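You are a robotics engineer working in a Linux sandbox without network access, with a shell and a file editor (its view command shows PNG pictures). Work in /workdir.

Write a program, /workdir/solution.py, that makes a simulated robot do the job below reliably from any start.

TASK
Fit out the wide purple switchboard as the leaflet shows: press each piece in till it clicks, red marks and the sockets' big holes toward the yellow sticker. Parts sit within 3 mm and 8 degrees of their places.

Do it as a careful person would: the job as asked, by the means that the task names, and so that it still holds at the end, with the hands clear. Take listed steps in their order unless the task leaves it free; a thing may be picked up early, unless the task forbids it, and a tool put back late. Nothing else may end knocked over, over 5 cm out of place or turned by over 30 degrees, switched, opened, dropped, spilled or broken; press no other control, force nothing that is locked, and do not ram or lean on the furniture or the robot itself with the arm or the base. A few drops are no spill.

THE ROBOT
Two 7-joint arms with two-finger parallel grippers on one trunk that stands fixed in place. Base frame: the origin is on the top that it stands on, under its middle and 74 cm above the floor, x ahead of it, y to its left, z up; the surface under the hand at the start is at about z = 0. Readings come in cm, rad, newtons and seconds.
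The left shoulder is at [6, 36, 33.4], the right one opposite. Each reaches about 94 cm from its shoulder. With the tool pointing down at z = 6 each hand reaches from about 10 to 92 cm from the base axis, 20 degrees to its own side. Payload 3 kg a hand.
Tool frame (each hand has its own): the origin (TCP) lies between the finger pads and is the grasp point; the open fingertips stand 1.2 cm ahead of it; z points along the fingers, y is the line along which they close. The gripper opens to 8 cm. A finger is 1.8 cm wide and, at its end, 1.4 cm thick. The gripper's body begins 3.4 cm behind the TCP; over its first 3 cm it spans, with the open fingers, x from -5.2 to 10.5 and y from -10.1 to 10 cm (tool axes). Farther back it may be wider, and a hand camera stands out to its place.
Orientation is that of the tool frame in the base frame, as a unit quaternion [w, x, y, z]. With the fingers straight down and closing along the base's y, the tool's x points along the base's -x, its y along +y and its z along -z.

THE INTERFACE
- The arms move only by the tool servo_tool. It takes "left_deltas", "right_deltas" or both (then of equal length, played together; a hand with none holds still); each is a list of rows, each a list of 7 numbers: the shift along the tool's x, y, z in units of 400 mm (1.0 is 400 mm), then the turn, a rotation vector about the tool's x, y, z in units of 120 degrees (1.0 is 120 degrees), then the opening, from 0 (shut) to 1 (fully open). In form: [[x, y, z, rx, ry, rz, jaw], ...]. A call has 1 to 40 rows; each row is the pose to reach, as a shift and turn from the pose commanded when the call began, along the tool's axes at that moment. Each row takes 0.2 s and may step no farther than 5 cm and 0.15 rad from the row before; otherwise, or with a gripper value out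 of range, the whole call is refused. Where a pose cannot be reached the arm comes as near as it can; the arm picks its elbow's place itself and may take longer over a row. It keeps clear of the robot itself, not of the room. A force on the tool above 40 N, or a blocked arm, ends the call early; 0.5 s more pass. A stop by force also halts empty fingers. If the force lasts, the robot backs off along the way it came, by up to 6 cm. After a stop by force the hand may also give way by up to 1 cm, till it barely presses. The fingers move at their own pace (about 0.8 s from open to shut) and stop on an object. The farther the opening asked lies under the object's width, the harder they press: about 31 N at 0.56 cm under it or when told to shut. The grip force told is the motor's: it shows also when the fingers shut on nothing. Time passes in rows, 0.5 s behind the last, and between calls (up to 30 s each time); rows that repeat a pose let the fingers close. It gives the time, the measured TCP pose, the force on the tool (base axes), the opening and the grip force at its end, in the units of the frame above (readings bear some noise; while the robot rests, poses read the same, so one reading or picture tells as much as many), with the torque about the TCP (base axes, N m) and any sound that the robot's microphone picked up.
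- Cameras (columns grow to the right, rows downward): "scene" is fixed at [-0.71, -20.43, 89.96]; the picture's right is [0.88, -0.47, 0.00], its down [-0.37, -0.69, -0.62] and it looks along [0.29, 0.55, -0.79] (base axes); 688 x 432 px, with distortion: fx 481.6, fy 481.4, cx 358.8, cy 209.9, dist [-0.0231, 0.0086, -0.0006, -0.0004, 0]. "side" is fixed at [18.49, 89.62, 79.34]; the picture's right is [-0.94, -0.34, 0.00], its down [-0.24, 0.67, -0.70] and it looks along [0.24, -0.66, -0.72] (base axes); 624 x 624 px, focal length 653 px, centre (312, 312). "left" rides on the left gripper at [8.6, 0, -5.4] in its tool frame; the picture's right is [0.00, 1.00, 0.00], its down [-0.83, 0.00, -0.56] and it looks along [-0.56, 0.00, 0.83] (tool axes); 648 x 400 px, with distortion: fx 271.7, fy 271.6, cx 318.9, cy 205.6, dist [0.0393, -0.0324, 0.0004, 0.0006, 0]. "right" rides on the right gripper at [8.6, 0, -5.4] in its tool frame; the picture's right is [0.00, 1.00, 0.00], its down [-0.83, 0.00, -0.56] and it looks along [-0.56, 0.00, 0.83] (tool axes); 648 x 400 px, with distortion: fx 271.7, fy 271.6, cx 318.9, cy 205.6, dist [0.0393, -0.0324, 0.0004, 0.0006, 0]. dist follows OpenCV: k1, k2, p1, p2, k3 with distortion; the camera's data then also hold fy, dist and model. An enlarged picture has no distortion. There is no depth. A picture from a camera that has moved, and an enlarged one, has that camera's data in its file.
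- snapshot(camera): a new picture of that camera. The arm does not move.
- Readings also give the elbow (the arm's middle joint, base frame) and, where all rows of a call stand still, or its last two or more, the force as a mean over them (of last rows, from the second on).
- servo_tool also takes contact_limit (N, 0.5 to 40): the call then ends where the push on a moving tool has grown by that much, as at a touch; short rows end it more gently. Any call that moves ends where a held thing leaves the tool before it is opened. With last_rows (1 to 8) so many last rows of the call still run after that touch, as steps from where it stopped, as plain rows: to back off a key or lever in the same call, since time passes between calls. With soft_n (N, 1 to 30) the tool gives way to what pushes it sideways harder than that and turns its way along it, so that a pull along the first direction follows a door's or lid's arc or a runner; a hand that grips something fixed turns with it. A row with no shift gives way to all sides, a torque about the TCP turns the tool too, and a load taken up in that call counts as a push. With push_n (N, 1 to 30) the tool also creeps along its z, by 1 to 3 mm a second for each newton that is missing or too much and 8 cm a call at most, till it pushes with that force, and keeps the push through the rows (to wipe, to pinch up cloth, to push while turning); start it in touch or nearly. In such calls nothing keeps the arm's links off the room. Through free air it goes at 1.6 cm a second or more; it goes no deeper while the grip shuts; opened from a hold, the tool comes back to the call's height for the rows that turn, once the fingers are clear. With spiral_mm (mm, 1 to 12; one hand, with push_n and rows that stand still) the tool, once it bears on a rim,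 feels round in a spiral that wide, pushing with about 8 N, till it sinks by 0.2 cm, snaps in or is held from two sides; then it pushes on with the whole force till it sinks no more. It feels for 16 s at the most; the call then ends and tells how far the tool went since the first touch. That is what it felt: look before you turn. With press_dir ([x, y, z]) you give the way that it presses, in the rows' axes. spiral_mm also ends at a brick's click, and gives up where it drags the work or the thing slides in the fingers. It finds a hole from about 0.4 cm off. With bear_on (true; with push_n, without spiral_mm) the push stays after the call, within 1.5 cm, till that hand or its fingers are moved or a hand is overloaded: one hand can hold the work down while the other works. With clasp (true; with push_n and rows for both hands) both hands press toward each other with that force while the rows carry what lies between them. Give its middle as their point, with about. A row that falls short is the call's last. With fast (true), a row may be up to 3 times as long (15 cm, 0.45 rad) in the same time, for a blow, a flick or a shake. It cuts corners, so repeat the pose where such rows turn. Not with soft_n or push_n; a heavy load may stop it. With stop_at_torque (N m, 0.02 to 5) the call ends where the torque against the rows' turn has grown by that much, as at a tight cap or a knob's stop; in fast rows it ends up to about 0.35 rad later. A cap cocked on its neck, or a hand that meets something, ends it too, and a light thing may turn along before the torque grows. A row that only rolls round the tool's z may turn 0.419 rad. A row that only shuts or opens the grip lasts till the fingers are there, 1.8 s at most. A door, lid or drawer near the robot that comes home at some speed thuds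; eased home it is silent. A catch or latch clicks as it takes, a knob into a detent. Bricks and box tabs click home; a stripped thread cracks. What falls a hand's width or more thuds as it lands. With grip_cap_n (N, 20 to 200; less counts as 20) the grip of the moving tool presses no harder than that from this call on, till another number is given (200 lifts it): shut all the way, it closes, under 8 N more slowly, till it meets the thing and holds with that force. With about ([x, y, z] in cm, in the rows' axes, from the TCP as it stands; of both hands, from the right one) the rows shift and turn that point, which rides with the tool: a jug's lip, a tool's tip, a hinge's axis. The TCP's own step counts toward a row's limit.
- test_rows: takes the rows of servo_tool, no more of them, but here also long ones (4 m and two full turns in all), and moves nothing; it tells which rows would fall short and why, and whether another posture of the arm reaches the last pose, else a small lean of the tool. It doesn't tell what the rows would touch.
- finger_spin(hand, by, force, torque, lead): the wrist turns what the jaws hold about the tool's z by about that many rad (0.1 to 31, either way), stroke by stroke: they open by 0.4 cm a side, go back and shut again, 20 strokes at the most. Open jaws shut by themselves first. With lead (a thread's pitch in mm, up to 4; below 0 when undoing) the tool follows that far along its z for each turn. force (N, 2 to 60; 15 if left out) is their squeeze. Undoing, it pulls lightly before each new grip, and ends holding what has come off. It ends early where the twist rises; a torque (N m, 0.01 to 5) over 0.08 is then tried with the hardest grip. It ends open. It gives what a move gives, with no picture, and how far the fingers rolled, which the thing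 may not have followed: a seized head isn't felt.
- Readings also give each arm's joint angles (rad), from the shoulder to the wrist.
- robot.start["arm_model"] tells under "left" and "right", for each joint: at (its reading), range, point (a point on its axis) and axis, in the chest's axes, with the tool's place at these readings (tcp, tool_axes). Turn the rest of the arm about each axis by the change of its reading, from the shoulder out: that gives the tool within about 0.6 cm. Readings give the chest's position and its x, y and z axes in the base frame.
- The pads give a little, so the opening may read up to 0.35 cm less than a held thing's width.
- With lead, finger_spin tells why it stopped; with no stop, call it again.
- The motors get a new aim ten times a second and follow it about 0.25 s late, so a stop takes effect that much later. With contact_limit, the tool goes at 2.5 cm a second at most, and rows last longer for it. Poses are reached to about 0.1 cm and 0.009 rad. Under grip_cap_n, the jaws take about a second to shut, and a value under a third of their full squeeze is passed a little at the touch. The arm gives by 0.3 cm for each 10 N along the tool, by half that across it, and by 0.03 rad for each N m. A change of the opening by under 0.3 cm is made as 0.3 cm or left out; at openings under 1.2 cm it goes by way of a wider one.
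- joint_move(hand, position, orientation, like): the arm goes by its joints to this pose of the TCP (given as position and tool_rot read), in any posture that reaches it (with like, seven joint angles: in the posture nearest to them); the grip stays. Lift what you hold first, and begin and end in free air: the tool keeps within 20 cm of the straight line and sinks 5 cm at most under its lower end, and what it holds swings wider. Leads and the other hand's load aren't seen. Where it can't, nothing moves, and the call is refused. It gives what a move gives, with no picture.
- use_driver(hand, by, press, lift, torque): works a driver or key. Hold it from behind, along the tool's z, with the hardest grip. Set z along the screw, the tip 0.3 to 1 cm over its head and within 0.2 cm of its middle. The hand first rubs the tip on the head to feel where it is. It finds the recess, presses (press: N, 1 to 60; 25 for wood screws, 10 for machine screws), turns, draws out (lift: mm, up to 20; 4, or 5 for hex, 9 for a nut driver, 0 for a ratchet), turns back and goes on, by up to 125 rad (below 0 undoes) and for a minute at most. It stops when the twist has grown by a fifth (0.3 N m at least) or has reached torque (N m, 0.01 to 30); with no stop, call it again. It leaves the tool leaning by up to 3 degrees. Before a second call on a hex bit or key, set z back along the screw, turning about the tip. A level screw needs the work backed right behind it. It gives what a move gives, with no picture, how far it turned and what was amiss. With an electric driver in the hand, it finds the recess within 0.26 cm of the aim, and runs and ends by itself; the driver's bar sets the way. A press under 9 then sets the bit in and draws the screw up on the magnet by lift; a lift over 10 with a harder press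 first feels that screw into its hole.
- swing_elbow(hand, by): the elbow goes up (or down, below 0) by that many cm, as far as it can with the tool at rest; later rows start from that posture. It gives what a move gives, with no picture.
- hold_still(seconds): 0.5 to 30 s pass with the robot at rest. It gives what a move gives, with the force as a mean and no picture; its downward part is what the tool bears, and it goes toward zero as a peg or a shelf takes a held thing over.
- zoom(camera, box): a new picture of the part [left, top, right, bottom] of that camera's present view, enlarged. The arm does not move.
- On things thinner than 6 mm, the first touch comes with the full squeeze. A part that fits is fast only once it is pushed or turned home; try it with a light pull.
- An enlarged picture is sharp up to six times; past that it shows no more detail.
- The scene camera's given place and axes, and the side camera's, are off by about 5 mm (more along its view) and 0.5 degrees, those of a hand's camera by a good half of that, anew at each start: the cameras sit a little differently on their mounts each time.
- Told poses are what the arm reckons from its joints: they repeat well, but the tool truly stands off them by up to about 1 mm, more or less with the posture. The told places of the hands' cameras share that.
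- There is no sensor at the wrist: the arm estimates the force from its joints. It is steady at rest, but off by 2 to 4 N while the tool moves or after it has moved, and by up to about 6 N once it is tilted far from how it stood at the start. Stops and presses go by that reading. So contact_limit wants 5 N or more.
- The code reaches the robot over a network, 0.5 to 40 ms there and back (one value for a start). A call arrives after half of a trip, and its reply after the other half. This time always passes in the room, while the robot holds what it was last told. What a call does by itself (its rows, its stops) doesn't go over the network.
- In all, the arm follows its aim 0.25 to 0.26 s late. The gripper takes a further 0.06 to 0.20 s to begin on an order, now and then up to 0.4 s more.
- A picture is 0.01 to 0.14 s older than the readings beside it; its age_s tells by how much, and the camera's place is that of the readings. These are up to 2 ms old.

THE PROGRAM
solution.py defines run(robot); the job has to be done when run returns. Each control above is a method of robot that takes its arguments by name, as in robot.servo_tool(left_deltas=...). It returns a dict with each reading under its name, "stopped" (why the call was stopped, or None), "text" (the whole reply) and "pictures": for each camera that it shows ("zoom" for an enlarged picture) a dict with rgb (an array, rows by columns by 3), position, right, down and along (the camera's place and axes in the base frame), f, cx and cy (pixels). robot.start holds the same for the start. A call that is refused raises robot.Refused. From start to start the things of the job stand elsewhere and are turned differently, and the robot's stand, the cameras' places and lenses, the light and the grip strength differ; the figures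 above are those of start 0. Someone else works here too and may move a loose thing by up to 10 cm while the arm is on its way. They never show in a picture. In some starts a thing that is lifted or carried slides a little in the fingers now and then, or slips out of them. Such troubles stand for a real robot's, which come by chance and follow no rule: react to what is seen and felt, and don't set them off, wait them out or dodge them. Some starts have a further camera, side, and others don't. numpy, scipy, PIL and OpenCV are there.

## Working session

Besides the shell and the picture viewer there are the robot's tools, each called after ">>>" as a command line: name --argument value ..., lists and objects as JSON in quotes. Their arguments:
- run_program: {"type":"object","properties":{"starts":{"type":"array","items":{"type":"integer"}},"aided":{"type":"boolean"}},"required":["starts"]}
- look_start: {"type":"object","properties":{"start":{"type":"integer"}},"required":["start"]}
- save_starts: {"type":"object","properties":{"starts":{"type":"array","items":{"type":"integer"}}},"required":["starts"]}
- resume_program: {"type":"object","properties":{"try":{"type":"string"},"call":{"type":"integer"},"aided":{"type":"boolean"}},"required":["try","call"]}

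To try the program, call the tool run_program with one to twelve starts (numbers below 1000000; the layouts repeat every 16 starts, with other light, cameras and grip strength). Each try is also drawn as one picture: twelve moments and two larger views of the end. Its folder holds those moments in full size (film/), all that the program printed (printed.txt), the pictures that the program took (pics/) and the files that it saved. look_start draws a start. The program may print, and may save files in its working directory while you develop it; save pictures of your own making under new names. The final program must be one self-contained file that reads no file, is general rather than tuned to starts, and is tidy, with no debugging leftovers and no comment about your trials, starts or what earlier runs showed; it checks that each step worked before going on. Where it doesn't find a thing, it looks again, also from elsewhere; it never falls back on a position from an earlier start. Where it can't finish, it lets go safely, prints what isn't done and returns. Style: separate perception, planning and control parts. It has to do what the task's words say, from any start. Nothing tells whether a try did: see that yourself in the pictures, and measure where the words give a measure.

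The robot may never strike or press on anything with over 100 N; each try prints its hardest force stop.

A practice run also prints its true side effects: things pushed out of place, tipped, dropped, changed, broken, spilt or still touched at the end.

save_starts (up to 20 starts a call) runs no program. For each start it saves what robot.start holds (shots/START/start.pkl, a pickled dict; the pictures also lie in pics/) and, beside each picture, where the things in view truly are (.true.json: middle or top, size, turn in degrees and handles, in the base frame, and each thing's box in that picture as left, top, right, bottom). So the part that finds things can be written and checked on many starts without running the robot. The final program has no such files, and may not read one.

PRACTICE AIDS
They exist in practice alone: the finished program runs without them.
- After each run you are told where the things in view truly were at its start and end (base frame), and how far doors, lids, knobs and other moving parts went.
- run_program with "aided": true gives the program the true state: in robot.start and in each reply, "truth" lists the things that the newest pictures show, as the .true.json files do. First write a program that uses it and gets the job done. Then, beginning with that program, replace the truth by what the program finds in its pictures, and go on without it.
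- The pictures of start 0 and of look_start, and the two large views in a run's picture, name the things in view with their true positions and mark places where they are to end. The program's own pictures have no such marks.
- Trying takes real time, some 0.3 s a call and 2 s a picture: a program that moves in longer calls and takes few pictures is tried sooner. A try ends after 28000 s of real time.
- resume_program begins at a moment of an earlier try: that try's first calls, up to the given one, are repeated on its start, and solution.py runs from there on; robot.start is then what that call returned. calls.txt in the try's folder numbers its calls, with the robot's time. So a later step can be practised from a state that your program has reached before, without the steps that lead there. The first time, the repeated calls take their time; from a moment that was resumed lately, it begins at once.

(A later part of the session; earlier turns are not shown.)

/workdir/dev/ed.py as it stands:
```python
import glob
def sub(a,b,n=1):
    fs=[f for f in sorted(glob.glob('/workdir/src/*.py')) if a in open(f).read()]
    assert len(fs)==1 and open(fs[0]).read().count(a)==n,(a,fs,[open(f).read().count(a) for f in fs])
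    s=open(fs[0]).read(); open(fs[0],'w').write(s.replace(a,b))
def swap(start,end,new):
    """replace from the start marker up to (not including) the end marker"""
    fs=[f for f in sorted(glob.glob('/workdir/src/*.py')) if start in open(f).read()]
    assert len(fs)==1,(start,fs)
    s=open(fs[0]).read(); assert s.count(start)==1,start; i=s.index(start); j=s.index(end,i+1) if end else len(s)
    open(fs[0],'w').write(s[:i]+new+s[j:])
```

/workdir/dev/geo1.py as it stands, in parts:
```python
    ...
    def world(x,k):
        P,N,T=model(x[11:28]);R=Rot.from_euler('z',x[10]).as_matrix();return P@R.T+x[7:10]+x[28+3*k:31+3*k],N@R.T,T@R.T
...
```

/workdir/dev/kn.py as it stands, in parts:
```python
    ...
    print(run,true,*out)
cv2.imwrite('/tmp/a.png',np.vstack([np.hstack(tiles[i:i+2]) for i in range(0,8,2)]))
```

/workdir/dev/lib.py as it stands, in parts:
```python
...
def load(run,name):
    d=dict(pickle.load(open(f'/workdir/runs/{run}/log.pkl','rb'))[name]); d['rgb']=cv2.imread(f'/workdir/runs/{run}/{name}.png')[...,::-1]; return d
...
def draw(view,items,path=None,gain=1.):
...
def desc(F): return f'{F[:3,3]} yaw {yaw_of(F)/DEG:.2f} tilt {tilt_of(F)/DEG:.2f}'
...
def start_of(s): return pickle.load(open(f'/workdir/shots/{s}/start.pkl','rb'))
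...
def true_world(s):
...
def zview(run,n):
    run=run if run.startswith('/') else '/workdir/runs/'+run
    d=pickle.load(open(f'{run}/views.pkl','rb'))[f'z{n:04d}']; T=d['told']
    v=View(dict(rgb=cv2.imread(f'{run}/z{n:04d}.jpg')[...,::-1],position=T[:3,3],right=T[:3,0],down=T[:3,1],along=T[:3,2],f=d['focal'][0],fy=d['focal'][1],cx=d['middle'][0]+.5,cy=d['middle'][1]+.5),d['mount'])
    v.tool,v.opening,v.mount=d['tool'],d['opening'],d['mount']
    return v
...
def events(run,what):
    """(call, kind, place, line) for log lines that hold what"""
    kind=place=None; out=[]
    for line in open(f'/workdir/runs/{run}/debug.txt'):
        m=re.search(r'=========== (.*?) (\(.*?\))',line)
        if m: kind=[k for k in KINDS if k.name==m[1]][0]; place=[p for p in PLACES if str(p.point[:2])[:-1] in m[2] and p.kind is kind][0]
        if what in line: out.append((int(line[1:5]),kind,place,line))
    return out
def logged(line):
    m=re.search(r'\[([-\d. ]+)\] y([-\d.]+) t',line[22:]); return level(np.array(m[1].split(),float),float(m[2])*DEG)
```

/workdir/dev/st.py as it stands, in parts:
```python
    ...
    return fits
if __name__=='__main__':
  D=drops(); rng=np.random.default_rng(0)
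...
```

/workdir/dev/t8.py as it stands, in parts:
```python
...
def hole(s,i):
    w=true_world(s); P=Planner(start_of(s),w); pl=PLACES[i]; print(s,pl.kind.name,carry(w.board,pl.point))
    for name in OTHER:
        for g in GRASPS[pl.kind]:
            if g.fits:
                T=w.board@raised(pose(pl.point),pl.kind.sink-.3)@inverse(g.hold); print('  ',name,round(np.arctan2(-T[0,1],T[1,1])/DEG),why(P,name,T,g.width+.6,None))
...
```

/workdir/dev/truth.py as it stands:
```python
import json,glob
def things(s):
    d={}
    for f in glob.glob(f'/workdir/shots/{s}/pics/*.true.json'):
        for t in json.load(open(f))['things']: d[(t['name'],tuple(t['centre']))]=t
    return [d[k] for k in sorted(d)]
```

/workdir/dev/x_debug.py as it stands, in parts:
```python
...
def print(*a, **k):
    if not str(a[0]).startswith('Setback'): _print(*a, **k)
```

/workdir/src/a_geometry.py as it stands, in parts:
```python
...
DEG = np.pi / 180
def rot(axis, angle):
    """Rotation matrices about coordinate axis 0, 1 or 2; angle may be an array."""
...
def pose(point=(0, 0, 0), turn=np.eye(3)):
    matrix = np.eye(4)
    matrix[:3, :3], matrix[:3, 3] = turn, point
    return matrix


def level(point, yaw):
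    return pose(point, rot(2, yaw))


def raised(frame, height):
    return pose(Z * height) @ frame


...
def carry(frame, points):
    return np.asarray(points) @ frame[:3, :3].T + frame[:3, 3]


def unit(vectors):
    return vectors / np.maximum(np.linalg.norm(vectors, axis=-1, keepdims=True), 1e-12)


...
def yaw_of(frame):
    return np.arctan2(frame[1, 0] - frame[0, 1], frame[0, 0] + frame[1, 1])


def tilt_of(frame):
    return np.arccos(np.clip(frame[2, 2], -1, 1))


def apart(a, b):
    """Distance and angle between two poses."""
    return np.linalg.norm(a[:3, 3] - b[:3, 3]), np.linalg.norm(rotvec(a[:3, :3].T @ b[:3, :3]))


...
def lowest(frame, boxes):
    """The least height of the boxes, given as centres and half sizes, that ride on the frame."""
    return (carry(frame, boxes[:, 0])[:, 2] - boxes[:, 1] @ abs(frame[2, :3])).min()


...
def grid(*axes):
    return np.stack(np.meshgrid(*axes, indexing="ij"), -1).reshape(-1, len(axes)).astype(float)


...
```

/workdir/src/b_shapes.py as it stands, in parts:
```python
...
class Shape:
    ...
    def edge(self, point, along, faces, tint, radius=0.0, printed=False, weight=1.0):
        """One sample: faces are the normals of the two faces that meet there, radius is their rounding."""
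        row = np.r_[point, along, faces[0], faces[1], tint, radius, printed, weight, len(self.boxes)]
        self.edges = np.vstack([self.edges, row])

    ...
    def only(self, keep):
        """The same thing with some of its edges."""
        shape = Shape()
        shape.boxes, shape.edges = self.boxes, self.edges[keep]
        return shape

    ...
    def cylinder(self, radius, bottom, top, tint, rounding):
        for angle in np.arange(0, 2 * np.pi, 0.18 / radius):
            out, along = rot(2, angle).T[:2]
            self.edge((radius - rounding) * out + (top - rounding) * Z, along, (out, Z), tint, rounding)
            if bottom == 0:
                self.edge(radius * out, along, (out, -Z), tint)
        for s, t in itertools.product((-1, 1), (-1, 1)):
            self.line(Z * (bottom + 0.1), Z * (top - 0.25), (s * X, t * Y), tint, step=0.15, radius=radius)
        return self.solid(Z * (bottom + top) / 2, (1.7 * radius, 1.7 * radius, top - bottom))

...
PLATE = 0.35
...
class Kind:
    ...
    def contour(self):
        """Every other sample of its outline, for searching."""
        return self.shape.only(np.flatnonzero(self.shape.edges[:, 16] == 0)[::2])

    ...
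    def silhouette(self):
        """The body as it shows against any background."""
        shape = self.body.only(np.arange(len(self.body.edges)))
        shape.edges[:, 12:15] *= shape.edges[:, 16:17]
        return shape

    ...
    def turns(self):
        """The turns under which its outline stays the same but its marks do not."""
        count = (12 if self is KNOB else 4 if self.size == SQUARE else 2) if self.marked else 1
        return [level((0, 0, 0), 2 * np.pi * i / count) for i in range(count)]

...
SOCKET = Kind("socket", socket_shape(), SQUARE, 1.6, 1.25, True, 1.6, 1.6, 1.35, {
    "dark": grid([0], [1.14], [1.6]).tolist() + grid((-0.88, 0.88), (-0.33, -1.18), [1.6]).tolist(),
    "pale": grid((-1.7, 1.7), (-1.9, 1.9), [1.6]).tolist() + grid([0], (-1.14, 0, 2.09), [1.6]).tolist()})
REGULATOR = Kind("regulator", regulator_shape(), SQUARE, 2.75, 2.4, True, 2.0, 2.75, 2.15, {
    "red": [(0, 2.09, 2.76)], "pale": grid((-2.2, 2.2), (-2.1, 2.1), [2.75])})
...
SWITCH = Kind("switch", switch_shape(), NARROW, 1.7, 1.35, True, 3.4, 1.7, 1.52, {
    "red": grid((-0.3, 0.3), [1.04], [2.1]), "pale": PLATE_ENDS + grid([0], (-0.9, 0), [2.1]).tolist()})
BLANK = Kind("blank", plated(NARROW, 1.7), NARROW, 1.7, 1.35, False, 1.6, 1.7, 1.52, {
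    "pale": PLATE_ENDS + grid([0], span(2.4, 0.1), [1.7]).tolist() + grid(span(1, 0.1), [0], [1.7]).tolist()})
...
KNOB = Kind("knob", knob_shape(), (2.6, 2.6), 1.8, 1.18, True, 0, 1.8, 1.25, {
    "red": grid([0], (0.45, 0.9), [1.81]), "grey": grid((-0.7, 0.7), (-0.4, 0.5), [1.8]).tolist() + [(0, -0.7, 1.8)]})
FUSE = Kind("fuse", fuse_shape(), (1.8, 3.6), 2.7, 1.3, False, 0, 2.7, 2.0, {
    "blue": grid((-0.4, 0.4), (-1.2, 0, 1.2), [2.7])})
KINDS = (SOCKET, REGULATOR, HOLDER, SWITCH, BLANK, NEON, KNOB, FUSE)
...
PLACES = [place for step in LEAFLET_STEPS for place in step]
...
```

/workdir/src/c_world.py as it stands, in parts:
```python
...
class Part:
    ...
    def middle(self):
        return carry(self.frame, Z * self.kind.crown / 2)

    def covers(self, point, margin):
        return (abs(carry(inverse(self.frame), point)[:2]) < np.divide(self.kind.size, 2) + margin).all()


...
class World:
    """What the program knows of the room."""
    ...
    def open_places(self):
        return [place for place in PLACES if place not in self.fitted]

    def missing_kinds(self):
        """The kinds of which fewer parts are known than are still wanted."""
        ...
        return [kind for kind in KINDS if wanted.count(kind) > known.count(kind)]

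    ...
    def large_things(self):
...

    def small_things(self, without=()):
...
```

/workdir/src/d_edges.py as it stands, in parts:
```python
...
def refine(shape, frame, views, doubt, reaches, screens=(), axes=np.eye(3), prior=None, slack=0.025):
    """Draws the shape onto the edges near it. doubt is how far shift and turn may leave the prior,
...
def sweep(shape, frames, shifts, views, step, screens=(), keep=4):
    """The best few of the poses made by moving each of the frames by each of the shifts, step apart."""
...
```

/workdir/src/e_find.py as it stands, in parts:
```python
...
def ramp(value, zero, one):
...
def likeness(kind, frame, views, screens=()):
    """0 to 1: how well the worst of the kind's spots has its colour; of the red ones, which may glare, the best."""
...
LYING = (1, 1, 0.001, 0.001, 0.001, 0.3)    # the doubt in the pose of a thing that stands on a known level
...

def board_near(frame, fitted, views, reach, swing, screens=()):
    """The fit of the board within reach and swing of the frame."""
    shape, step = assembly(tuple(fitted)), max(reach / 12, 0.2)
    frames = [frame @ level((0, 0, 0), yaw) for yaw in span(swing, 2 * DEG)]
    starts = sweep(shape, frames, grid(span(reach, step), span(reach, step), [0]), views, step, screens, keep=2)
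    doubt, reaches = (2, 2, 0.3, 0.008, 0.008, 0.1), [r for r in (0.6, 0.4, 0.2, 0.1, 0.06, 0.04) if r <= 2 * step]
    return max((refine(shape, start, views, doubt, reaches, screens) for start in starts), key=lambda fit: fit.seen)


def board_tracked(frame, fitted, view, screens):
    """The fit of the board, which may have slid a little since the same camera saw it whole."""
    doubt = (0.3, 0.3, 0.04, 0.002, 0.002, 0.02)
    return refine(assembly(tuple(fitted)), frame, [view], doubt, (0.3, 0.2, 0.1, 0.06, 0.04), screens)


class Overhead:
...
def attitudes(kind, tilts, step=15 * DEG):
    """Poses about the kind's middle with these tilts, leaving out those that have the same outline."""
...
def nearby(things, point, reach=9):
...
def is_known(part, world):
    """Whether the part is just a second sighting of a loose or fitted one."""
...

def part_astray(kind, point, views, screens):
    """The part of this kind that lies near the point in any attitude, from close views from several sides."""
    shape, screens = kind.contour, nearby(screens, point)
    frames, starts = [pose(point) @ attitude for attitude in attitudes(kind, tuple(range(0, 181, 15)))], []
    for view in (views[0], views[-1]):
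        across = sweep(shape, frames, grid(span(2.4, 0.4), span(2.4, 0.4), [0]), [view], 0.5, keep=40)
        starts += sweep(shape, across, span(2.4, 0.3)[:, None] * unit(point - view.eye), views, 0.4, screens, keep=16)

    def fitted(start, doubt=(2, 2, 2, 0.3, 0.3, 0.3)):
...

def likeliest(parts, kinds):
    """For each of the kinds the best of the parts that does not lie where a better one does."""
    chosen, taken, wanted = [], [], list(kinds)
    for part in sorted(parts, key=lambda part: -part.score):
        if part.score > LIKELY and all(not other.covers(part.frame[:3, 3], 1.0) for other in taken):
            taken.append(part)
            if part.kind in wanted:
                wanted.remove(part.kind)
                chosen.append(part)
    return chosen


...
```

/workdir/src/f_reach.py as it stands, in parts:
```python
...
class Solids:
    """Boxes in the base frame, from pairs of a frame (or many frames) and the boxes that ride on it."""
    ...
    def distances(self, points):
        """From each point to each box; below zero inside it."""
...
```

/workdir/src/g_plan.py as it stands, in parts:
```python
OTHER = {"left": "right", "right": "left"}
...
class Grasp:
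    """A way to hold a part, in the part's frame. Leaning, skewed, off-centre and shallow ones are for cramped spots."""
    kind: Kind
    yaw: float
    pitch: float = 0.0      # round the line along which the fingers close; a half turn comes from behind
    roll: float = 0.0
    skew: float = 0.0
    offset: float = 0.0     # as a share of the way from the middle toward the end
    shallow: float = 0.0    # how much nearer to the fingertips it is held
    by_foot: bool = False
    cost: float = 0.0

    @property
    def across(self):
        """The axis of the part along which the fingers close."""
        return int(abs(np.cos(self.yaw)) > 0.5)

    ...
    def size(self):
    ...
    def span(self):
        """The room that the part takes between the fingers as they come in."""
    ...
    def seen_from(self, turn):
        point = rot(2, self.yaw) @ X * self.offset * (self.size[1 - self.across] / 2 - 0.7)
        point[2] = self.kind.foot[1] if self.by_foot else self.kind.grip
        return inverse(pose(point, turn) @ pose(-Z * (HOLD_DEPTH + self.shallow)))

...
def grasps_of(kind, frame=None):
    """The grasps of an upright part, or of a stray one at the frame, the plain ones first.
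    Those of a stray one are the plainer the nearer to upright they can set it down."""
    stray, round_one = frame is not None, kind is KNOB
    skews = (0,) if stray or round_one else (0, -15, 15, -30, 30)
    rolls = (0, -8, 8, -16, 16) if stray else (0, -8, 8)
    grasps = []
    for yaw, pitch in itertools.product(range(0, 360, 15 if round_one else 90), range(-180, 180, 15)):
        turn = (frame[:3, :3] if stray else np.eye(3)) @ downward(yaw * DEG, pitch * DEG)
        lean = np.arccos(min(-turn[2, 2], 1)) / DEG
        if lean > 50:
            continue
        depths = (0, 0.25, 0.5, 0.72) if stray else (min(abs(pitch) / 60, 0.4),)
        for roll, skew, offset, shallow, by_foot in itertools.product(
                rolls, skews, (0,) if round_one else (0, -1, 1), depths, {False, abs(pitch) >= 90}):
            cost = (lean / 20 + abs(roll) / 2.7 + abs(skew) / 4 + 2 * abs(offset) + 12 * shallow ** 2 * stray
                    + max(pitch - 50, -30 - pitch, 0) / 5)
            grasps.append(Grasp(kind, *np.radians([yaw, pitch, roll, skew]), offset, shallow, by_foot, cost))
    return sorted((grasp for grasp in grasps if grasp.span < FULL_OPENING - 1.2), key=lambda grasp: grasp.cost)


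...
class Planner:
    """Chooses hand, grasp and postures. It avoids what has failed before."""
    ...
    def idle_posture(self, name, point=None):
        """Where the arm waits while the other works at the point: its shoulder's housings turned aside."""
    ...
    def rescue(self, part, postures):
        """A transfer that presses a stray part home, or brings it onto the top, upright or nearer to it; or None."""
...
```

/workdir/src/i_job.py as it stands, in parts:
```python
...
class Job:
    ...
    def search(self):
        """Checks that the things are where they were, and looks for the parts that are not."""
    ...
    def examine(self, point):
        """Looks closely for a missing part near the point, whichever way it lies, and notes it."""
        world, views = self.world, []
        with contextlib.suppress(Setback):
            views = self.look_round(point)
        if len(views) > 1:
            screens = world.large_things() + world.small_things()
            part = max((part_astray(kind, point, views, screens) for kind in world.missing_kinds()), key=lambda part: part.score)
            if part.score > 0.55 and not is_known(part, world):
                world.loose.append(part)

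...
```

```bash
cd /workdir/dev; cat > ob.py <<'E'
from lib import *
def case(run,n):
    """views, kind, point, world for the part_astray call logged at n"""
    w=World(); point=None; names=pickle.load(open(f'/workdir/runs/{run}/views.pkl','rb')); place=None
    for line in open(f'/workdir/runs/{run}/debug.txt'):
        m=re.match(r'\[ *(\d+) t',line)
        if not m: continue
        if int(m[1])>n: break
        if 'board_tracked' in line or 'board_near' in line and w.board is None or '] survey' in line: w.board=logged(line[line.index(']'):].rjust(len(line)+5))
        m2=re.search(r'=========== (.*?) (\(.*?\))',line)
        if m2: place=[p for p in PLACES if str(p.point[:2])[:-1] in m2[2] and p.kind.name==m2[1]]; place=place[0] if place else None
        m3=re.search(r'height_in_place .* ([-\d.]+) \(',line)
        if m3 and float(m3[1])<.1 and place and place not in w.fitted: w.fitted.append(place)
        m4=re.search(r'part_astray (.*) near \[(.*?)\] views (\d)',line)
        if m4 and int(m[1])==n: kind=[k for k in KINDS if k.name==m4[1]][0]; point=np.array(m4[2].split(),float); nv=int(m4[3])
    ns=sorted(int(k[1:]) for k in names if int(k[1:])<=n)[-nv:]
    return [zview(run,k) for k in ns],kind,point,w
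if __name__=='__main__':
    rows=[]
    for run,n in (('029_start8',351),('029_start13',832),('029_start10',677)):
        vs,kind,p,w=case(run,n); sc=nearby(w.large_things(),p)
        F={KNOB:pose((29.8,.5,7.2),rot(0,np.pi))}.get(kind)
        if F is None: F=part_astray(kind,p,vs,sc).frame
        sil=kind.silhouette.only(np.flatnonzero(kind.silhouette.edges[:,16]==0)[::2])
        for sh in (kind.contour,sil):
            f=refine(sh,F,vs,(2,2,2,.3,.3,.3),(.5,.4,.25,.15,.1),sc,slack=.08); print(run,desc(f.frame),carry(f.frame,Z*kind.crown/2),round(f.support,2),f.seen)
        rows.append(np.hstack([cv2.resize(draw(v,[(sil,f.frame,sc)],gain=1.2)[60:340,184:464],(380,380)) for v in vs]))
    cv2.imwrite('/tmp/a.png',np.vstack(rows))
E
python3 ob.py
```

```text
029_start8 [35.542  5.191  6.453] yaw -4.94 tilt 100.61 [35.     4.556  6.296] 0.63 81.82990431189538
029_start8 [35.554  5.191  6.474] yaw -6.13 tilt 101.01 [35.007  4.56   6.312] 0.76 99.73222494721414
029_start13 [29.878  0.452  6.939] yaw -72.31 tilt 168.12 [29.996  0.595  6.059] 0.72 73.88891321420671
029_start13 [29.84   0.435  7.31 ] yaw 37.73 tilt 178.95 [29.837  0.452  6.41 ] 0.93 92.76991070508957
029_start10 [20.552 12.301  0.698] yaw 59.25 tilt 89.16 [19.861 11.141  0.718] 0.92 90.82398587167262
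029_start10 [20.554 12.301  0.69 ] yaw 59.40 tilt 89.17 [19.864 11.141  0.709] 1.0 98.22283876538276
```

View /tmp/a.png

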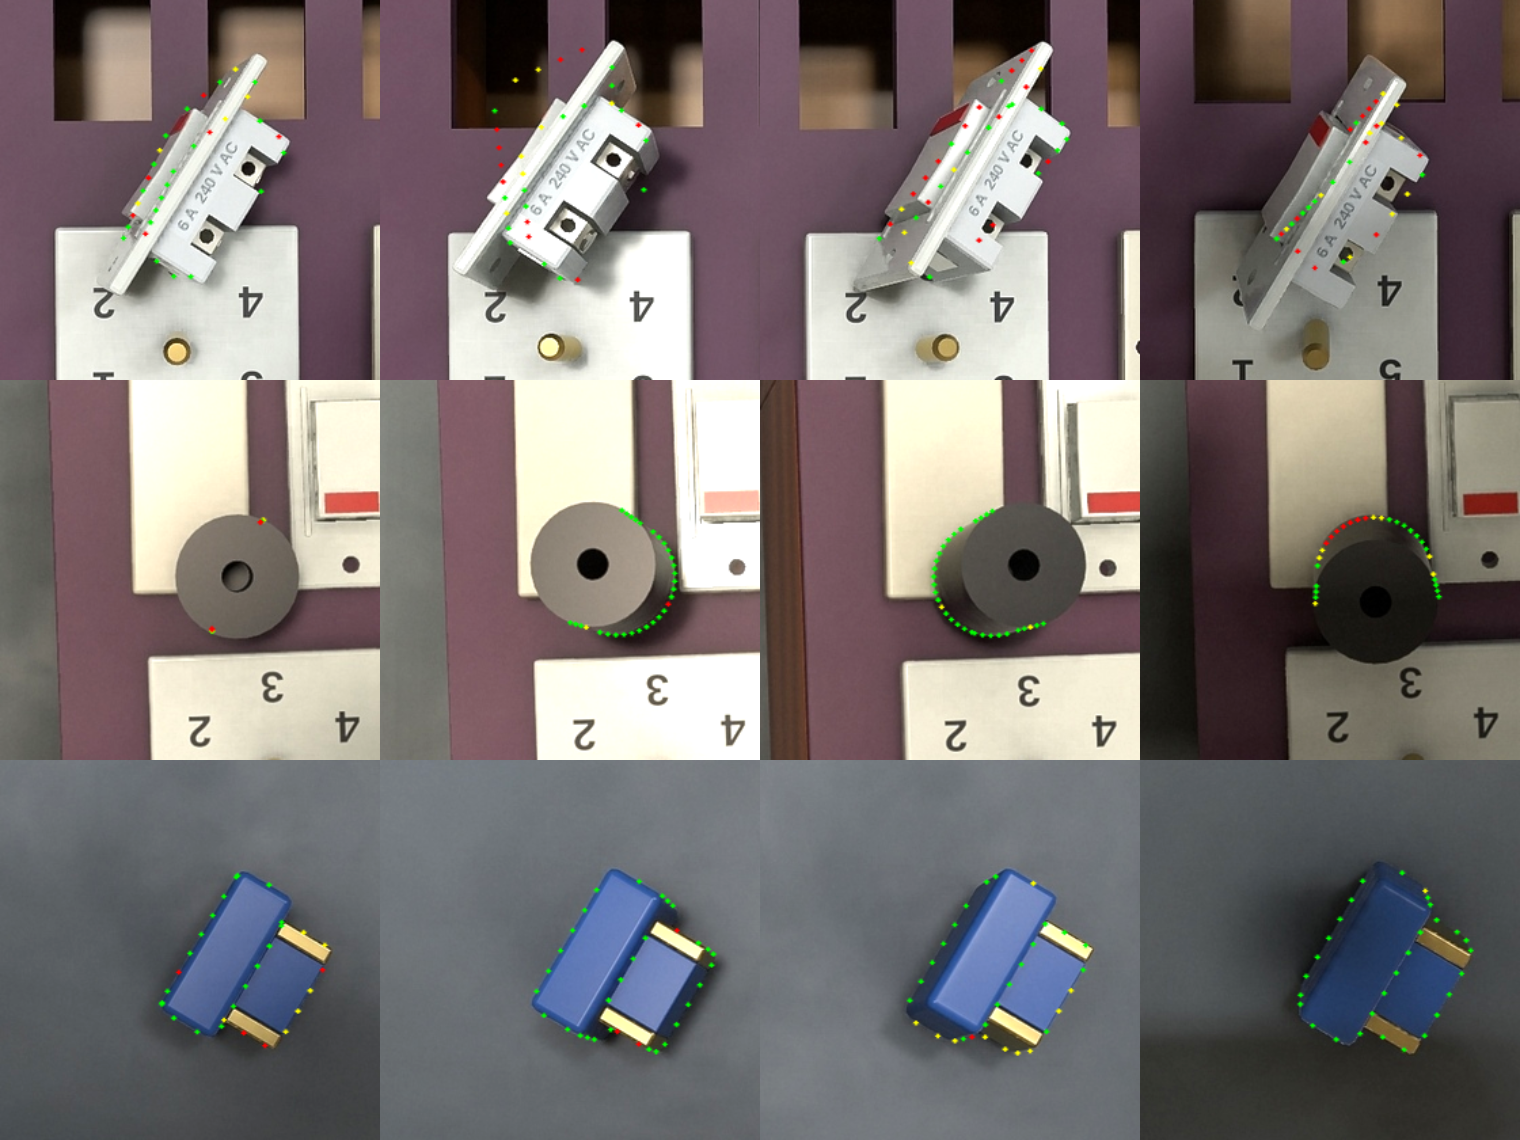

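```bash
cd /workdir/dev; python3 - <<'E'
from ed import *
sub('''        for angle in np.arange(0, 2 * np.pi, 0.18 / radius):
            out, along = rot(2, angle).T[:2]
            self.edge((radius - rounding) * out + (top - rounding) * Z, along, (out, Z), tint, rounding)
            if bottom == 0:
                self.edge(radius * out, along, (out, -Z), tint)
''','''        rims = [(top - rounding, Z, rounding)] + [(0, -Z, 0)] * (bottom == 0)
        for (height, face, bevel), angle in itertools.product(rims, np.arange(0, 2 * np.pi, 0.18 / radius)):
            out, along = rot(2, angle).T[:2]
            self.edge((radius - bevel) * out + height * Z, along, (out, face), tint, bevel)
''')
E
cat > ob2.py <<'E'
from ob import *
vs,kind,p,w=case('029_start8',351); sc=nearby(w.large_things(),p); print(p,len(w.fitted))
c=np.array([35.1,4.3,6.5]); shape=kind.contour
fr=[pose(c)@a for a in attitudes(kind,tuple(range(0,181,15)))]; print(len(fr))
t=time.time(); st=sweep(shape,fr,grid(span(.3,.3),span(.3,.3),span(.3,.3)),vs,.3,sc,keep=30); print(time.time()-t)
fits=[refine(shape,s,vs,(2,2,2,.3,.3,.3),(.5,.4,.25,.15,.1),sc,slack=.08) for s in st]; print(time.time()-t)
for i in np.argsort([-f.seen*f.support for f in fits])[:5]: f=fits[i]; print(i,desc(f.frame),carry(f.frame,Z*kind.crown/2),round(f.support,2),round(f.seen))
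best=max(fits,key=lambda f:f.seen*f.support).frame; pickle.dump(best,open('/tmp/sw.pkl','wb'))
def near(F): return min((apart(F@pose(Z*1),best@T@pose(Z*1)) for T in kind.turns()),key=lambda x:x[1])
fr=[pose(p)@a for a in attitudes(kind,tuple(range(0,181,15)))]
print('nearest attitude',min(near(f)[1] for f in fr)/DEG)
for v in vs:
    t=time.time(); ac=sweep(shape,fr,grid(span(2.4,.4),span(2.4,.4),[0]),[v],.5,keep=400)
    print([(i,round(near(f)[0],1),round(near(f)[1]/DEG)) for i,f in enumerate(ac) if near(f)[1]<25*DEG and near(f)[0]<2][:5],round(time.time()-t,1))
E
python3 ob2.py
```

```text
[34.98  4.23  5.99] 5
2160
5.02706241607666
5.6547532081604
14 [35.49   5.25   6.265] yaw 64.81 tilt 83.35 [35.03   4.543  6.363] 0.87 121
5 [35.49   5.25   6.262] yaw 64.82 tilt 83.34 [35.03   4.543  6.361] 0.87 120
13 [35.564  5.383  6.351] yaw 64.17 tilt 89.70 [35.115  4.662  6.356] 0.75 113
15 [35.436  5.438  6.672] yaw 55.28 tilt 91.43 [34.988  4.715  6.65 ] 0.63 94
9 [35.564  5.361  6.64 ] yaw 75.01 tilt 111.64 [35.187  4.667  6.327] 0.58 93
nearest attitude 10.340222730822722
[(48, np.float64(0.6), 23), (62, np.float64(0.6), 24), (160, np.float64(1.4), 23), (184, np.float64(1.6), 23), (193, np.float64(0.6), 11)] 7.3
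[(10, np.float64(0.7), 23), (17, np.float64(0.7), 10), (32, np.float64(0.9), 24), (39, np.float64(0.7), 16), (45, np.float64(0.6), 11)] 8.1
[(250, np.float64(1.3), 23), (252, np.float64(1.1), 24), (390, np.float64(1.1), 24)] 7.2
[(32, np.float64(0.6), 23), (49, np.float64(0.7), 11), (107, np.float64(0.7), 24), (108, np.float64(0.6), 23)] 8.0
```

```bash
cd /workdir/dev; python3 - <<'E'
from ed import *
swap('def part_astray(kind, point, views, screens):','def likeliest(','''def has_room(kind, frame, things, world):
    """0 to 1: whether a part at the frame keeps out of the top and the things, but for the open places."""
    corners = grid((-1, 0, 1), (-1, 0, 1), (-1, 1))
    points = carry(frame, np.concatenate([centre + corners * half for centre, half in kind.shape.boxes]))
    holes = [Part(place.kind, world.board @ pose(place.point)) for place in world.open_places()]
    points = points[[not any(hole.covers(point, 0) for hole in holes) for point in points]]
    depth = min(Solids(things).distances(points).min(initial=0), lowest(frame, kind.shape.boxes))
    return float(ramp(depth, -0.8, -0.35))


def stray_fits(kind, starts, views, screens, rating):
    """The best few fits from these starts, and from those turned over or stood level."""
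    def fitted(start, doubt=(2, 2, 2, 0.3, 0.3, 0.3)):
        return refine(kind.contour, start, views, doubt, (0.5, 0.4, 0.25, 0.15, 0.1), screens, slack=0.08)

    fits = sorted(map(fitted, starts), key=rating, reverse=True)[:8]
    flip = pose(Z * (kind.top if kind is KNOB else 2 * kind.top - PLATE), rot(1, np.pi))
    fits += [fitted(fit.frame @ flip) for fit in fits[:4]]
    return fits + [fitted(level(carry(fit.frame, Z * kind.top) * (1, 1, 0), yaw_of(fit.frame)), LYING)
                   for fit in fits if tilt_of(fit.frame) < 20 * DEG and abs(fit.frame[2, 3]) < 0.7]


def stray_part(kind, fit, views, screens):
    """The part of the fit, turned as its marks tell where its face shows, and resting on or over the top."""
    frame, looks = raised(fit.frame, max(-lowest(fit.frame, kind.shape.boxes), 0)), 0.7
    facing = [view for view in views if unit(view.eye - carry(frame, Z * kind.top)) @ frame[:3, 2] > 0.3]
    if facing:
        turns = [fit.frame @ turn for turn in kind.turns()]
        scores = [np.median([likeness(kind, turn, [view], screens) for view in facing]) for turn in turns]
        frame, looks = frame @ kind.turns()[np.argmax(scores)], max(scores)
    if facing and kind is KNOB:
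        frame = refine(kind.shape, frame, facing, [0.001] * 5 + [0.3], (0.3, 0.15, 0.1), screens, frame[:3, :3]).frame
    return Part(kind, frame, fit.support * ramp(fit.seen, 25, 60) * (0.3 + 0.7 * looks), fit.support)


def part_astray(kind, point, views, world):
    """The part of this kind that lies near the point in any attitude, from close views from several sides."""
    things = world.large_things() + world.small_things()
    shape, screens, every_way = kind.contour, nearby(things, point), attitudes(kind, tuple(range(0, 181, 15)))

    def rating(fit):
        return fit.seen * fit.support * has_room(kind, fit.frame, things, world)

    starts = []
    for view in (views[0], views[-1]):
        frames = [pose(point) @ attitude for attitude in every_way]
        across = sweep(shape, frames, grid(span(2.4, 0.4), span(2.4, 0.4), [0]), [view], 0.5, keep=60)
        starts += sweep(shape, across, span(2.4, 0.3)[:, None] * unit(point - view.eye), views, 0.4, screens, keep=30)
    fits = stray_fits(kind, starts, views, screens, rating)
    best = max(fits, key=rating)
    if 0.4 < best.support < 0.9:
        frames = [pose(Part(kind, best.frame).middle) @ attitude for attitude in every_way]
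        starts = sweep(shape, frames, grid(*[span(0.3, 0.3)] * 3), views, 0.3, screens, keep=40)
        fits += stray_fits(kind, starts, views, screens, rating)
    rated = []
    for fit in fits:
        part = stray_part(kind, fit, views, screens)
        part.score *= has_room(kind, fit.frame, things, world)
        rated.append((part.score * fit.seen * (1 if part.stray else 1.2), part))
    return max(rated, key=lambda entry: entry[0])[1]


''')
sub('''            screens = world.large_things() + world.small_things()
            part = max((part_astray(kind, point, views, screens) for kind in world.missing_kinds()), key=lambda part: part.score)
            if part.score > 0.55 and not is_known(part, world):
                world.loose.append(part)''','''            parts = [part_astray(kind, point, views, world) for kind in world.missing_kinds()]
            parts = [part for part in parts if part.score > 0.55 and not is_known(part, world)]
            world.loose += sorted(parts, key=lambda part: part.score)[-1:]''')
E
cat > ob3.py <<'E'
from ob import *
from dd import drops,sights_of
rng=np.random.default_rng(1); part=int(sys.argv[1]); jobs=[]
for s in (1,3,8,10,11,13):
    run=f'029_start{s}'; n0=0
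    for line in open(f'/workdir/runs/{run}/debug.txt'):
        m=re.match(r'\[ *(\d+) t.*part_astray.* score ([\d.]+)',line)
        if m and float(m[2])<.9 and n0<(24 if s in(8,13) else 9): jobs.append((run,int(m[1]),line)); n0+=1
for run,n,line in jobs[part::2]:
    vs,kind,p,w=case(run,n); t=time.time(); b=part_astray(kind,p,vs,w)
    old=re.search(r'views \d: (.*) sup',line)[1]
    print(run[9:],n,kind.name[:6],re.sub(r' +',' ',old),'=>',b.middle.round(1),f't{tilt_of(b.frame)/DEG:.0f} {b.score:.2f} {time.time()-t:.0f}s',flush=True)
E
export OMP_NUM_THREADS=1; (python3 ob3.py 0 > /tmp/o0.txt 2>&1 &  python3 ob3.py 1 > /tmp/o1.txt 2>&1; wait); cat /tmp/o0.txt /tmp/o1.txt | sort -k1,1n -k2,2n | awk '$(NF-1)>0.4' | cut -c1-130;  cat /tmp/o0.txt /tmp/o1.txt | wc -l
```

```text
1 45 socket [20.1 -5.13 1.53] y-147.6 t179.7 score 0.70 => [20.1 -5.1  0.8] t180 0.70 11s
1 561 fuse [13.34 9.81 -0.11] y42.1 t1.1 score 0.64 => [13.3  9.8  1.4] t0 0.67 7s
1 627 fuse [21.51 23.15 0.81] y171.6 t89.3 score 0.65 => [22.9 22.9  1. ] t89 0.68 12s
1 652 fuse [ 32.56 -14.41 0.82] y-45.1 t89.5 score 0.71 => [ 31.6 -13.5   0.9] t89 0.70 12s
1 675 fuse [17.91 -5.07 0.83] y-95.6 t90.0 score 0.75 => [18.  -3.7  0.9] t89 0.73 7s
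1 696 fuse [17.83 -5.28 0.83] y-94.2 t90.4 score 0.83 => [17.9 -3.9  0.9] t90 0.73 7s
1 717 fuse [18.14 -4.79 0.84] y-86.6 t90.1 score 0.72 => [18.  -3.4  0.9] t90 0.72 7s
1 740 fuse [17.97 -4.79 0.85] y-92.3 t90.9 score 0.77 => [18.  -3.4  0.9] t91 0.73 7s
3 115 regula [31.86 8.75 8.61] y55.5 t154.0 score 0.76 => [32.4  8.4  7.4] t154 0.76 8s
3 139 regula [38.45 -8.35 1.61] y44.4 t69.8 score 0.76 => [37.5 -7.4  2.3] t70 0.78 13s
8 289 switch [24.13 9.5 1.01] y43.9 t77.3 score 0.89 => [23.5  8.9  1.3] t77 0.89 15s
8 351 switch [35.56 5.19 6.47] y-6.6 t100.8 score 0.51 => [35.   4.5  6.4] t83 0.69 16s
8 607 switch [35.47 5.34 7.56] y51.9 t102.7 score 0.41 => [35.   4.6  6.4] t82 0.86 16s
10 377 blank [44.96 43.37 1.71] y-155.1 t179.9 score 0.69 => [45.  43.4  0.9] t180 0.69 19s
10 399 blank [30.89 -5.25 1.26] y48.4 t91.6 score 0.54 => [30.1 -6.   1.3] t77 0.89 16s
10 677 fuse [20.55 12.3 0.69] y60.0 t89.8 score 0.51 => [19.9 11.1  0.9] t90 0.73 7s
11 186 switch [38.3 29.38 1. ] y41.6 t78.3 score 0.83 => [37.7 28.8  1.3] t77 0.66 16s
11 217 switch [31.7 35.22 1.04] y41.6 t77.9 score 0.84 => [31.1 34.7  1.3] t78 0.84 16s
11 243 switch [ 23.94 -14.86 0. ] y90.6 t0.0 score 0.85 => [ 23.9 -14.9   0.9] t3 0.87 11s
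11 399 switch [17.31 11.15 2.05] y-7.1 t179.6 score 0.68 => [17.4 11.1  1.3] t176 0.65 17s
13 752 knob [ 27.86 -17.34 1.91] y-73.8 t179.8 score 0.62 => [ 28.  -17.4   1.2] t166 0.59 5s
13 832 knob [29.76 0.39 4.88] y93.1 t95.7 score 0.65 => [30.   0.5  6.5] t167 0.54 4s
13 875 knob [30.59 0.84 7.11] y-52.4 t122.1 score 0.49 => [30.   0.5  6.5] t166 0.60 5s
13 923 knob [29.87 0.45 7.23] y110.4 t171.7 score 0.48 => [30.   0.5  6.5] t166 0.57 5s
13 943 knob [30.6 1. 7.16] y-59.0 t127.3 score 0.55 => [30.   0.5  6.4] t156 0.58 4s
13 1074 knob [30.51 1.11 6.76] y-45.4 t117.7 score 0.54 => [30.   0.6  6.2] t167 0.62 4s
76
```

```bash
cd /workdir/dev; grep -n "def part_astray\|def has_room\|def pointing" ../src/*.py; cat > ob4.py <<'E'
from ob import *
rows=[]
for run,n in (('029_start13',832),('029_start13',752),('029_start13',775)):
    vs,kind,p,w=case(run,n); sc=nearby(w.large_things(),p)
    b=part_astray(kind,p,vs,w); F=b.frame
    sil=kind.silhouette.only(np.flatnonzero(kind.silhouette.edges[:,16]==0)[::2])
    G=pose(b.middle+Z*.9,rot(0,np.pi)) if tilt_of(F)>2 else F
    for sh in (kind.contour,sil):
      for S in (F,G):
        f=refine(sh,S,vs,(2,2,2,.3,.3,.3),(.5,.4,.25,.15,.1),sc,slack=.08); print(n,carry(f.frame,Z*kind.crown/2),round(tilt_of(f.frame)/DEG),round(f.support,2),round(f.seen))
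    rows.append(np.hstack([cv2.resize(draw(v,[(kind.contour,F,sc)],gain=1.2)[100:300,224:424],(300,300)) for v in vs]))
cv2.imwrite('/tmp/a.png',np.vstack(rows))
E
python3 ob4.py
```

```text
../src/e_find.py:100:def pointing(kind, fit, view):
../src/e_find.py:356:def has_room(kind, frame, things, world):
../src/e_find.py:391:def part_astray(kind, point, views, world):
832 [30.01   0.475  6.546] 167 0.68 87
832 [29.793  0.469  6.359] 176 0.73 96
832 [29.839  0.455  6.395] 178 0.93 118
832 [29.837  0.452  6.395] 178 0.89 114
752 [ 27.857 -17.342   0.985] 179 0.72 92
752 [ 27.855 -17.342   0.986] 180 0.71 91
752 [ 27.857 -17.344   0.985] 180 0.87 112
752 [ 27.856 -17.343   0.986] 180 0.88 114
775 [ 32.993 -11.66    1.443] 89 0.9 112
775 [ 32.993 -11.66    1.443] 89 0.9 112
775 [ 32.997 -11.661   1.419] 89 0.98 124
775 [ 32.997 -11.661   1.419] 89 0.98 124
```

View /tmp/a.png

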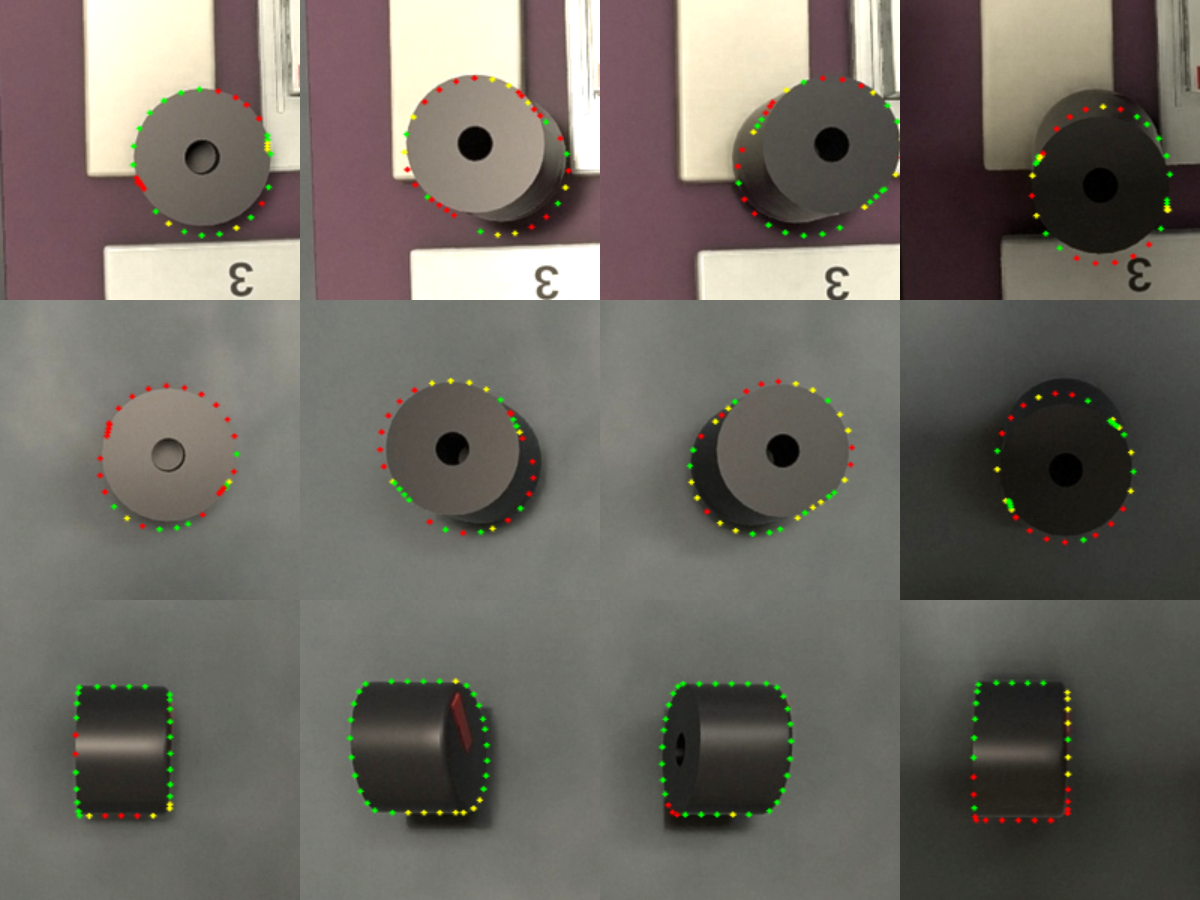

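```bash
cd /workdir/dev; python3 - <<'E'
from ed import *
sub('''        """Every other sample of its outline, for searching."""
        return self.shape.only(np.flatnonzero(self.shape.edges[:, 16] == 0)[::2])''','''        """Every other sample of its outline, for searching. The glossy knob may show lighter than the ground."""
        shape = self.silhouette if self is KNOB else self.shape
        return shape.only(np.flatnonzero(shape.edges[:, 16] == 0)[::2])''')
swap('def has_room(kind, frame, things, world):','def stray_fits(','''def can_rest(kind, frame, things, world):
    """0 to 1: whether a part at the frame touches the top or the things and, but for the open places, keeps out of them."""
    corners = grid((-1, 0, 1), (-1, 0, 1), (-1, 1))
    points = carry(frame, np.concatenate([centre + corners * half for centre, half in kind.shape.boxes]))
    holes = [Part(place.kind, world.board @ pose(place.point)) for place in world.open_places()]
    clear = np.array([not any(hole.covers(point, 0) for hole in holes) for point in points])
    gaps = np.minimum(Solids(things).distances(points).min(1), points[:, 2])
    return float(ramp(gaps[clear].min(initial=0), -0.8, -0.35) * ramp(gaps.min(), 1.2, 0.6))


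''')
sub('has_room(kind, fit.frame, things, world)','can_rest(kind, fit.frame, things, world)',2)
sub('''    fits = sorted(map(fitted, starts), key=rating, reverse=True)[:8]
''','''    fits = [fitted(fit.frame) for fit in sorted(map(fitted, starts), key=rating, reverse=True)[:8]]
''')
sub('''    offset: float = 0.0     # as a share of the way from the middle toward the end
''','''    offset: float = 0.0     # along the face that is held, from its middle
''')
sub('''        point = rot(2, self.yaw) @ X * self.offset * (self.size[1 - self.across] / 2 - 0.7)
''','''        point = rot(2, self.yaw) @ X * self.offset
''')
swap('''        for roll, skew, offset, shallow, by_foot in itertools.product(''','''    return sorted((grasp for grasp in grasps if grasp.span''','''        for roll, skew, shallow, by_foot in itertools.product(rolls, skews, depths, {False, abs(pitch) >= 90}):
            cost = (lean / 20 + abs(roll) / 2.7 + abs(skew) / 4 + 12 * shallow ** 2 * stray
                    + max(pitch - (30 if stray else 50), -30 - pitch, 0) / 5)
            grasp = Grasp(kind, *np.radians([yaw, pitch, roll, skew]), 0, shallow, by_foot, cost)
            grasps.append(grasp)
            for side, (inset, more) in itertools.product((-1, 1), insets):
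                grasps.append(replace(grasp, offset=side * (grasp.size[1 - grasp.across] / 2 - inset), cost=cost + more))
''')
sub('''    grasps = []
    for yaw, pitch in''','''    insets = () if round_one else ((0.7, 2), (0.3, 3)) if stray else ((0.7, 2),)
    grasps = []
    for yaw, pitch in''')
E
cat > rp.py <<'E'
from ob import *
s=int(sys.argv[1]); st=start_of(s); W=true_world(s); W.loose=[]; P=Planner(st,W)
post={n:P.idle_posture(n) for n in OTHER}; rng=np.random.default_rng(s)
poses={'fuse side':(FUSE,rot(1,np.pi/2)),'fuse end':(FUSE,rot(0,np.pi/2)),'fuse down':(FUSE,rot(0,np.pi)),'knob side':(KNOB,rot(0,np.pi/2)),'knob down':(KNOB,rot(0,np.pi)),
 'switch side':(SWITCH,rot(1,77*DEG)),'blank down':(BLANK,rot(0,np.pi)),'socket down':(SOCKET,rot(0,np.pi)),'reg side':(REGULATOR,rot(0,70*DEG))}
for name,(kind,R) in poses.items():
    out=[]
    for k in range(3):
        F=pose((rng.uniform(18,24),W.board[1,3]+rng.uniform(-22,12),0),rot(2,rng.uniform(0,7))@R); F=raised(F,-lowest(F,kind.shape.boxes)+(.2 if name=='knob side' else 0))
        part=Part(kind,F); W.loose=[part]; t=time.time(); r=P.rescue(part,post)
        out.append(f'p{r.grasp.pitch/DEG:.0f} w{r.grasp.width:.1f} o{r.grasp.offset:.1f} s{r.grasp.shallow} ->t{tilt_of(r.target)/DEG:.0f} drop{lowest(r.target,kind.shape.boxes):.1f} {time.time()-t:.0f}s' if r else f'NONE {time.time()-t:.0f}s')
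    print(name,' | '.join(out),flush=True)
E
export OMP_NUM_THREADS=1; (timeout 550 python3 rp.py 1 > /tmp/o0.txt 2>&1 &  timeout 550 python3 - > /tmp/o1.txt 2>&1 <<'E'
from ob import *
for run,n in [('029_start13',k) for k in (752,775,796,832,875,885,894,903,923,932,943,1074)]+[('029_start11',594),('029_start11',603),('029_start8',351),('029_start8',823),('029_start8',952)]:
    vs,kind,p,w=case(run,n); b=part_astray(kind,p,vs,w); print(run[9:],n,kind.name,b.middle.round(1),f't{tilt_of(b.frame)/DEG:.0f} {b.score:.2f}',flush=True)
E
wait); cat /tmp/o0.txt /tmp/o1.txt
```

```text
fuse side p-105 w2.6 o-0.1 s0.72 ->t70 drop0.8 1s | p-60 w3.6 o-0.6 s0 ->t30 drop0.0 1s | p-60 w3.6 o-0.6 s0 ->t30 drop0.0 0s
fuse end p-75 w1.8 o0.0 s0 ->t40 drop0.0 1s | p-90 w1.8 o0.0 s0 ->t50 drop0.9 0s | p-60 w1.8 o-1.1 s0.25 ->t20 drop0.3 0s
fuse down p-165 w2.6 o0.0 s0 ->t130 drop-0.0 0s | p-150 w2.6 o0.0 s0 ->t110 drop1.4 0s | NONE 7s
knob side p-45 w2.6 o0.0 s0.25 ->t20 drop0.0 0s | p75 w2.6 o0.0 s0 ->t30 drop0.0 0s | NONE 3s
knob down p-165 w2.6 o0.0 s0.25 ->t130 drop0.2 2s | p-165 w2.6 o0.0 s0.25 ->t130 drop0.2 2s | p-135 w2.6 o0.0 s0.5 ->t100 drop0.2 1s
switch side p90 w3.6 o0.8 s0 ->t40 drop0.2 1s | p75 w5.8 o0.0 s0 ->t20 drop0.3 0s | p-90 w3.6 o-0.8 s0 ->t60 drop0.0 1s
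blank down p-150 w2.2 o0.0 s0 ->t110 drop0.0 1s | p-135 w3.6 o-0.4 s0 ->t100 drop0.2 1s | p-135 w3.6 o0.0 s0 ->t100 drop0.6 0s
socket down p-150 w3.8 o0.0 s0.25 ->t110 drop0.0 1s | p-135 w3.8 o0.0 s0.25 ->t90 drop1.2 1s | p-135 w3.8 o0.0 s0 ->t90 drop1.4 0s
reg side p-30 w5.6 o0.0 s0.25 ->t0 drop0.0 1s | p-30 w5.6 o-2.0 s0 ->t0 drop0.0 0s | p-45 w5.6 o0.0 s0 ->t10 drop0.0 1s
13 752 knob [ 27.9 -17.3   1. ] t180 0.70
13 775 knob [ 33.  -11.7   1.4] t89 0.98
13 796 knob [ 33.6 -12.3   1. ] t1 0.99
13 832 knob [29.8  0.5  6.4] t179 0.74
13 875 knob [29.8  0.4  6.4] t179 0.75
13 885 knob [33.   3.1  5.8] t104 0.07
13 894 knob [26.4  3.1  7. ] t125 0.45
13 903 knob [36.1  0.2  5.5] t161 0.00
13 923 knob [29.8  0.4  6.4] t179 0.72
13 932 knob [48.  -1.1  1.5] t107 0.38
13 943 knob [29.8  0.6  6.1] t180 0.77
13 1074 knob [29.8  0.6  6.2] t179 0.74
11 594 knob [31.4 -2.4  5.9] t171 0.28
11 603 knob [40.  -1.5  6.3] t2 0.92
8 351 switch [35.   4.5  6.4] t83 0.69
8 823 switch [35.1  4.6  6.4] t83 0.70
8 952 switch [34.9  4.6  6.5] t82 0.81
```

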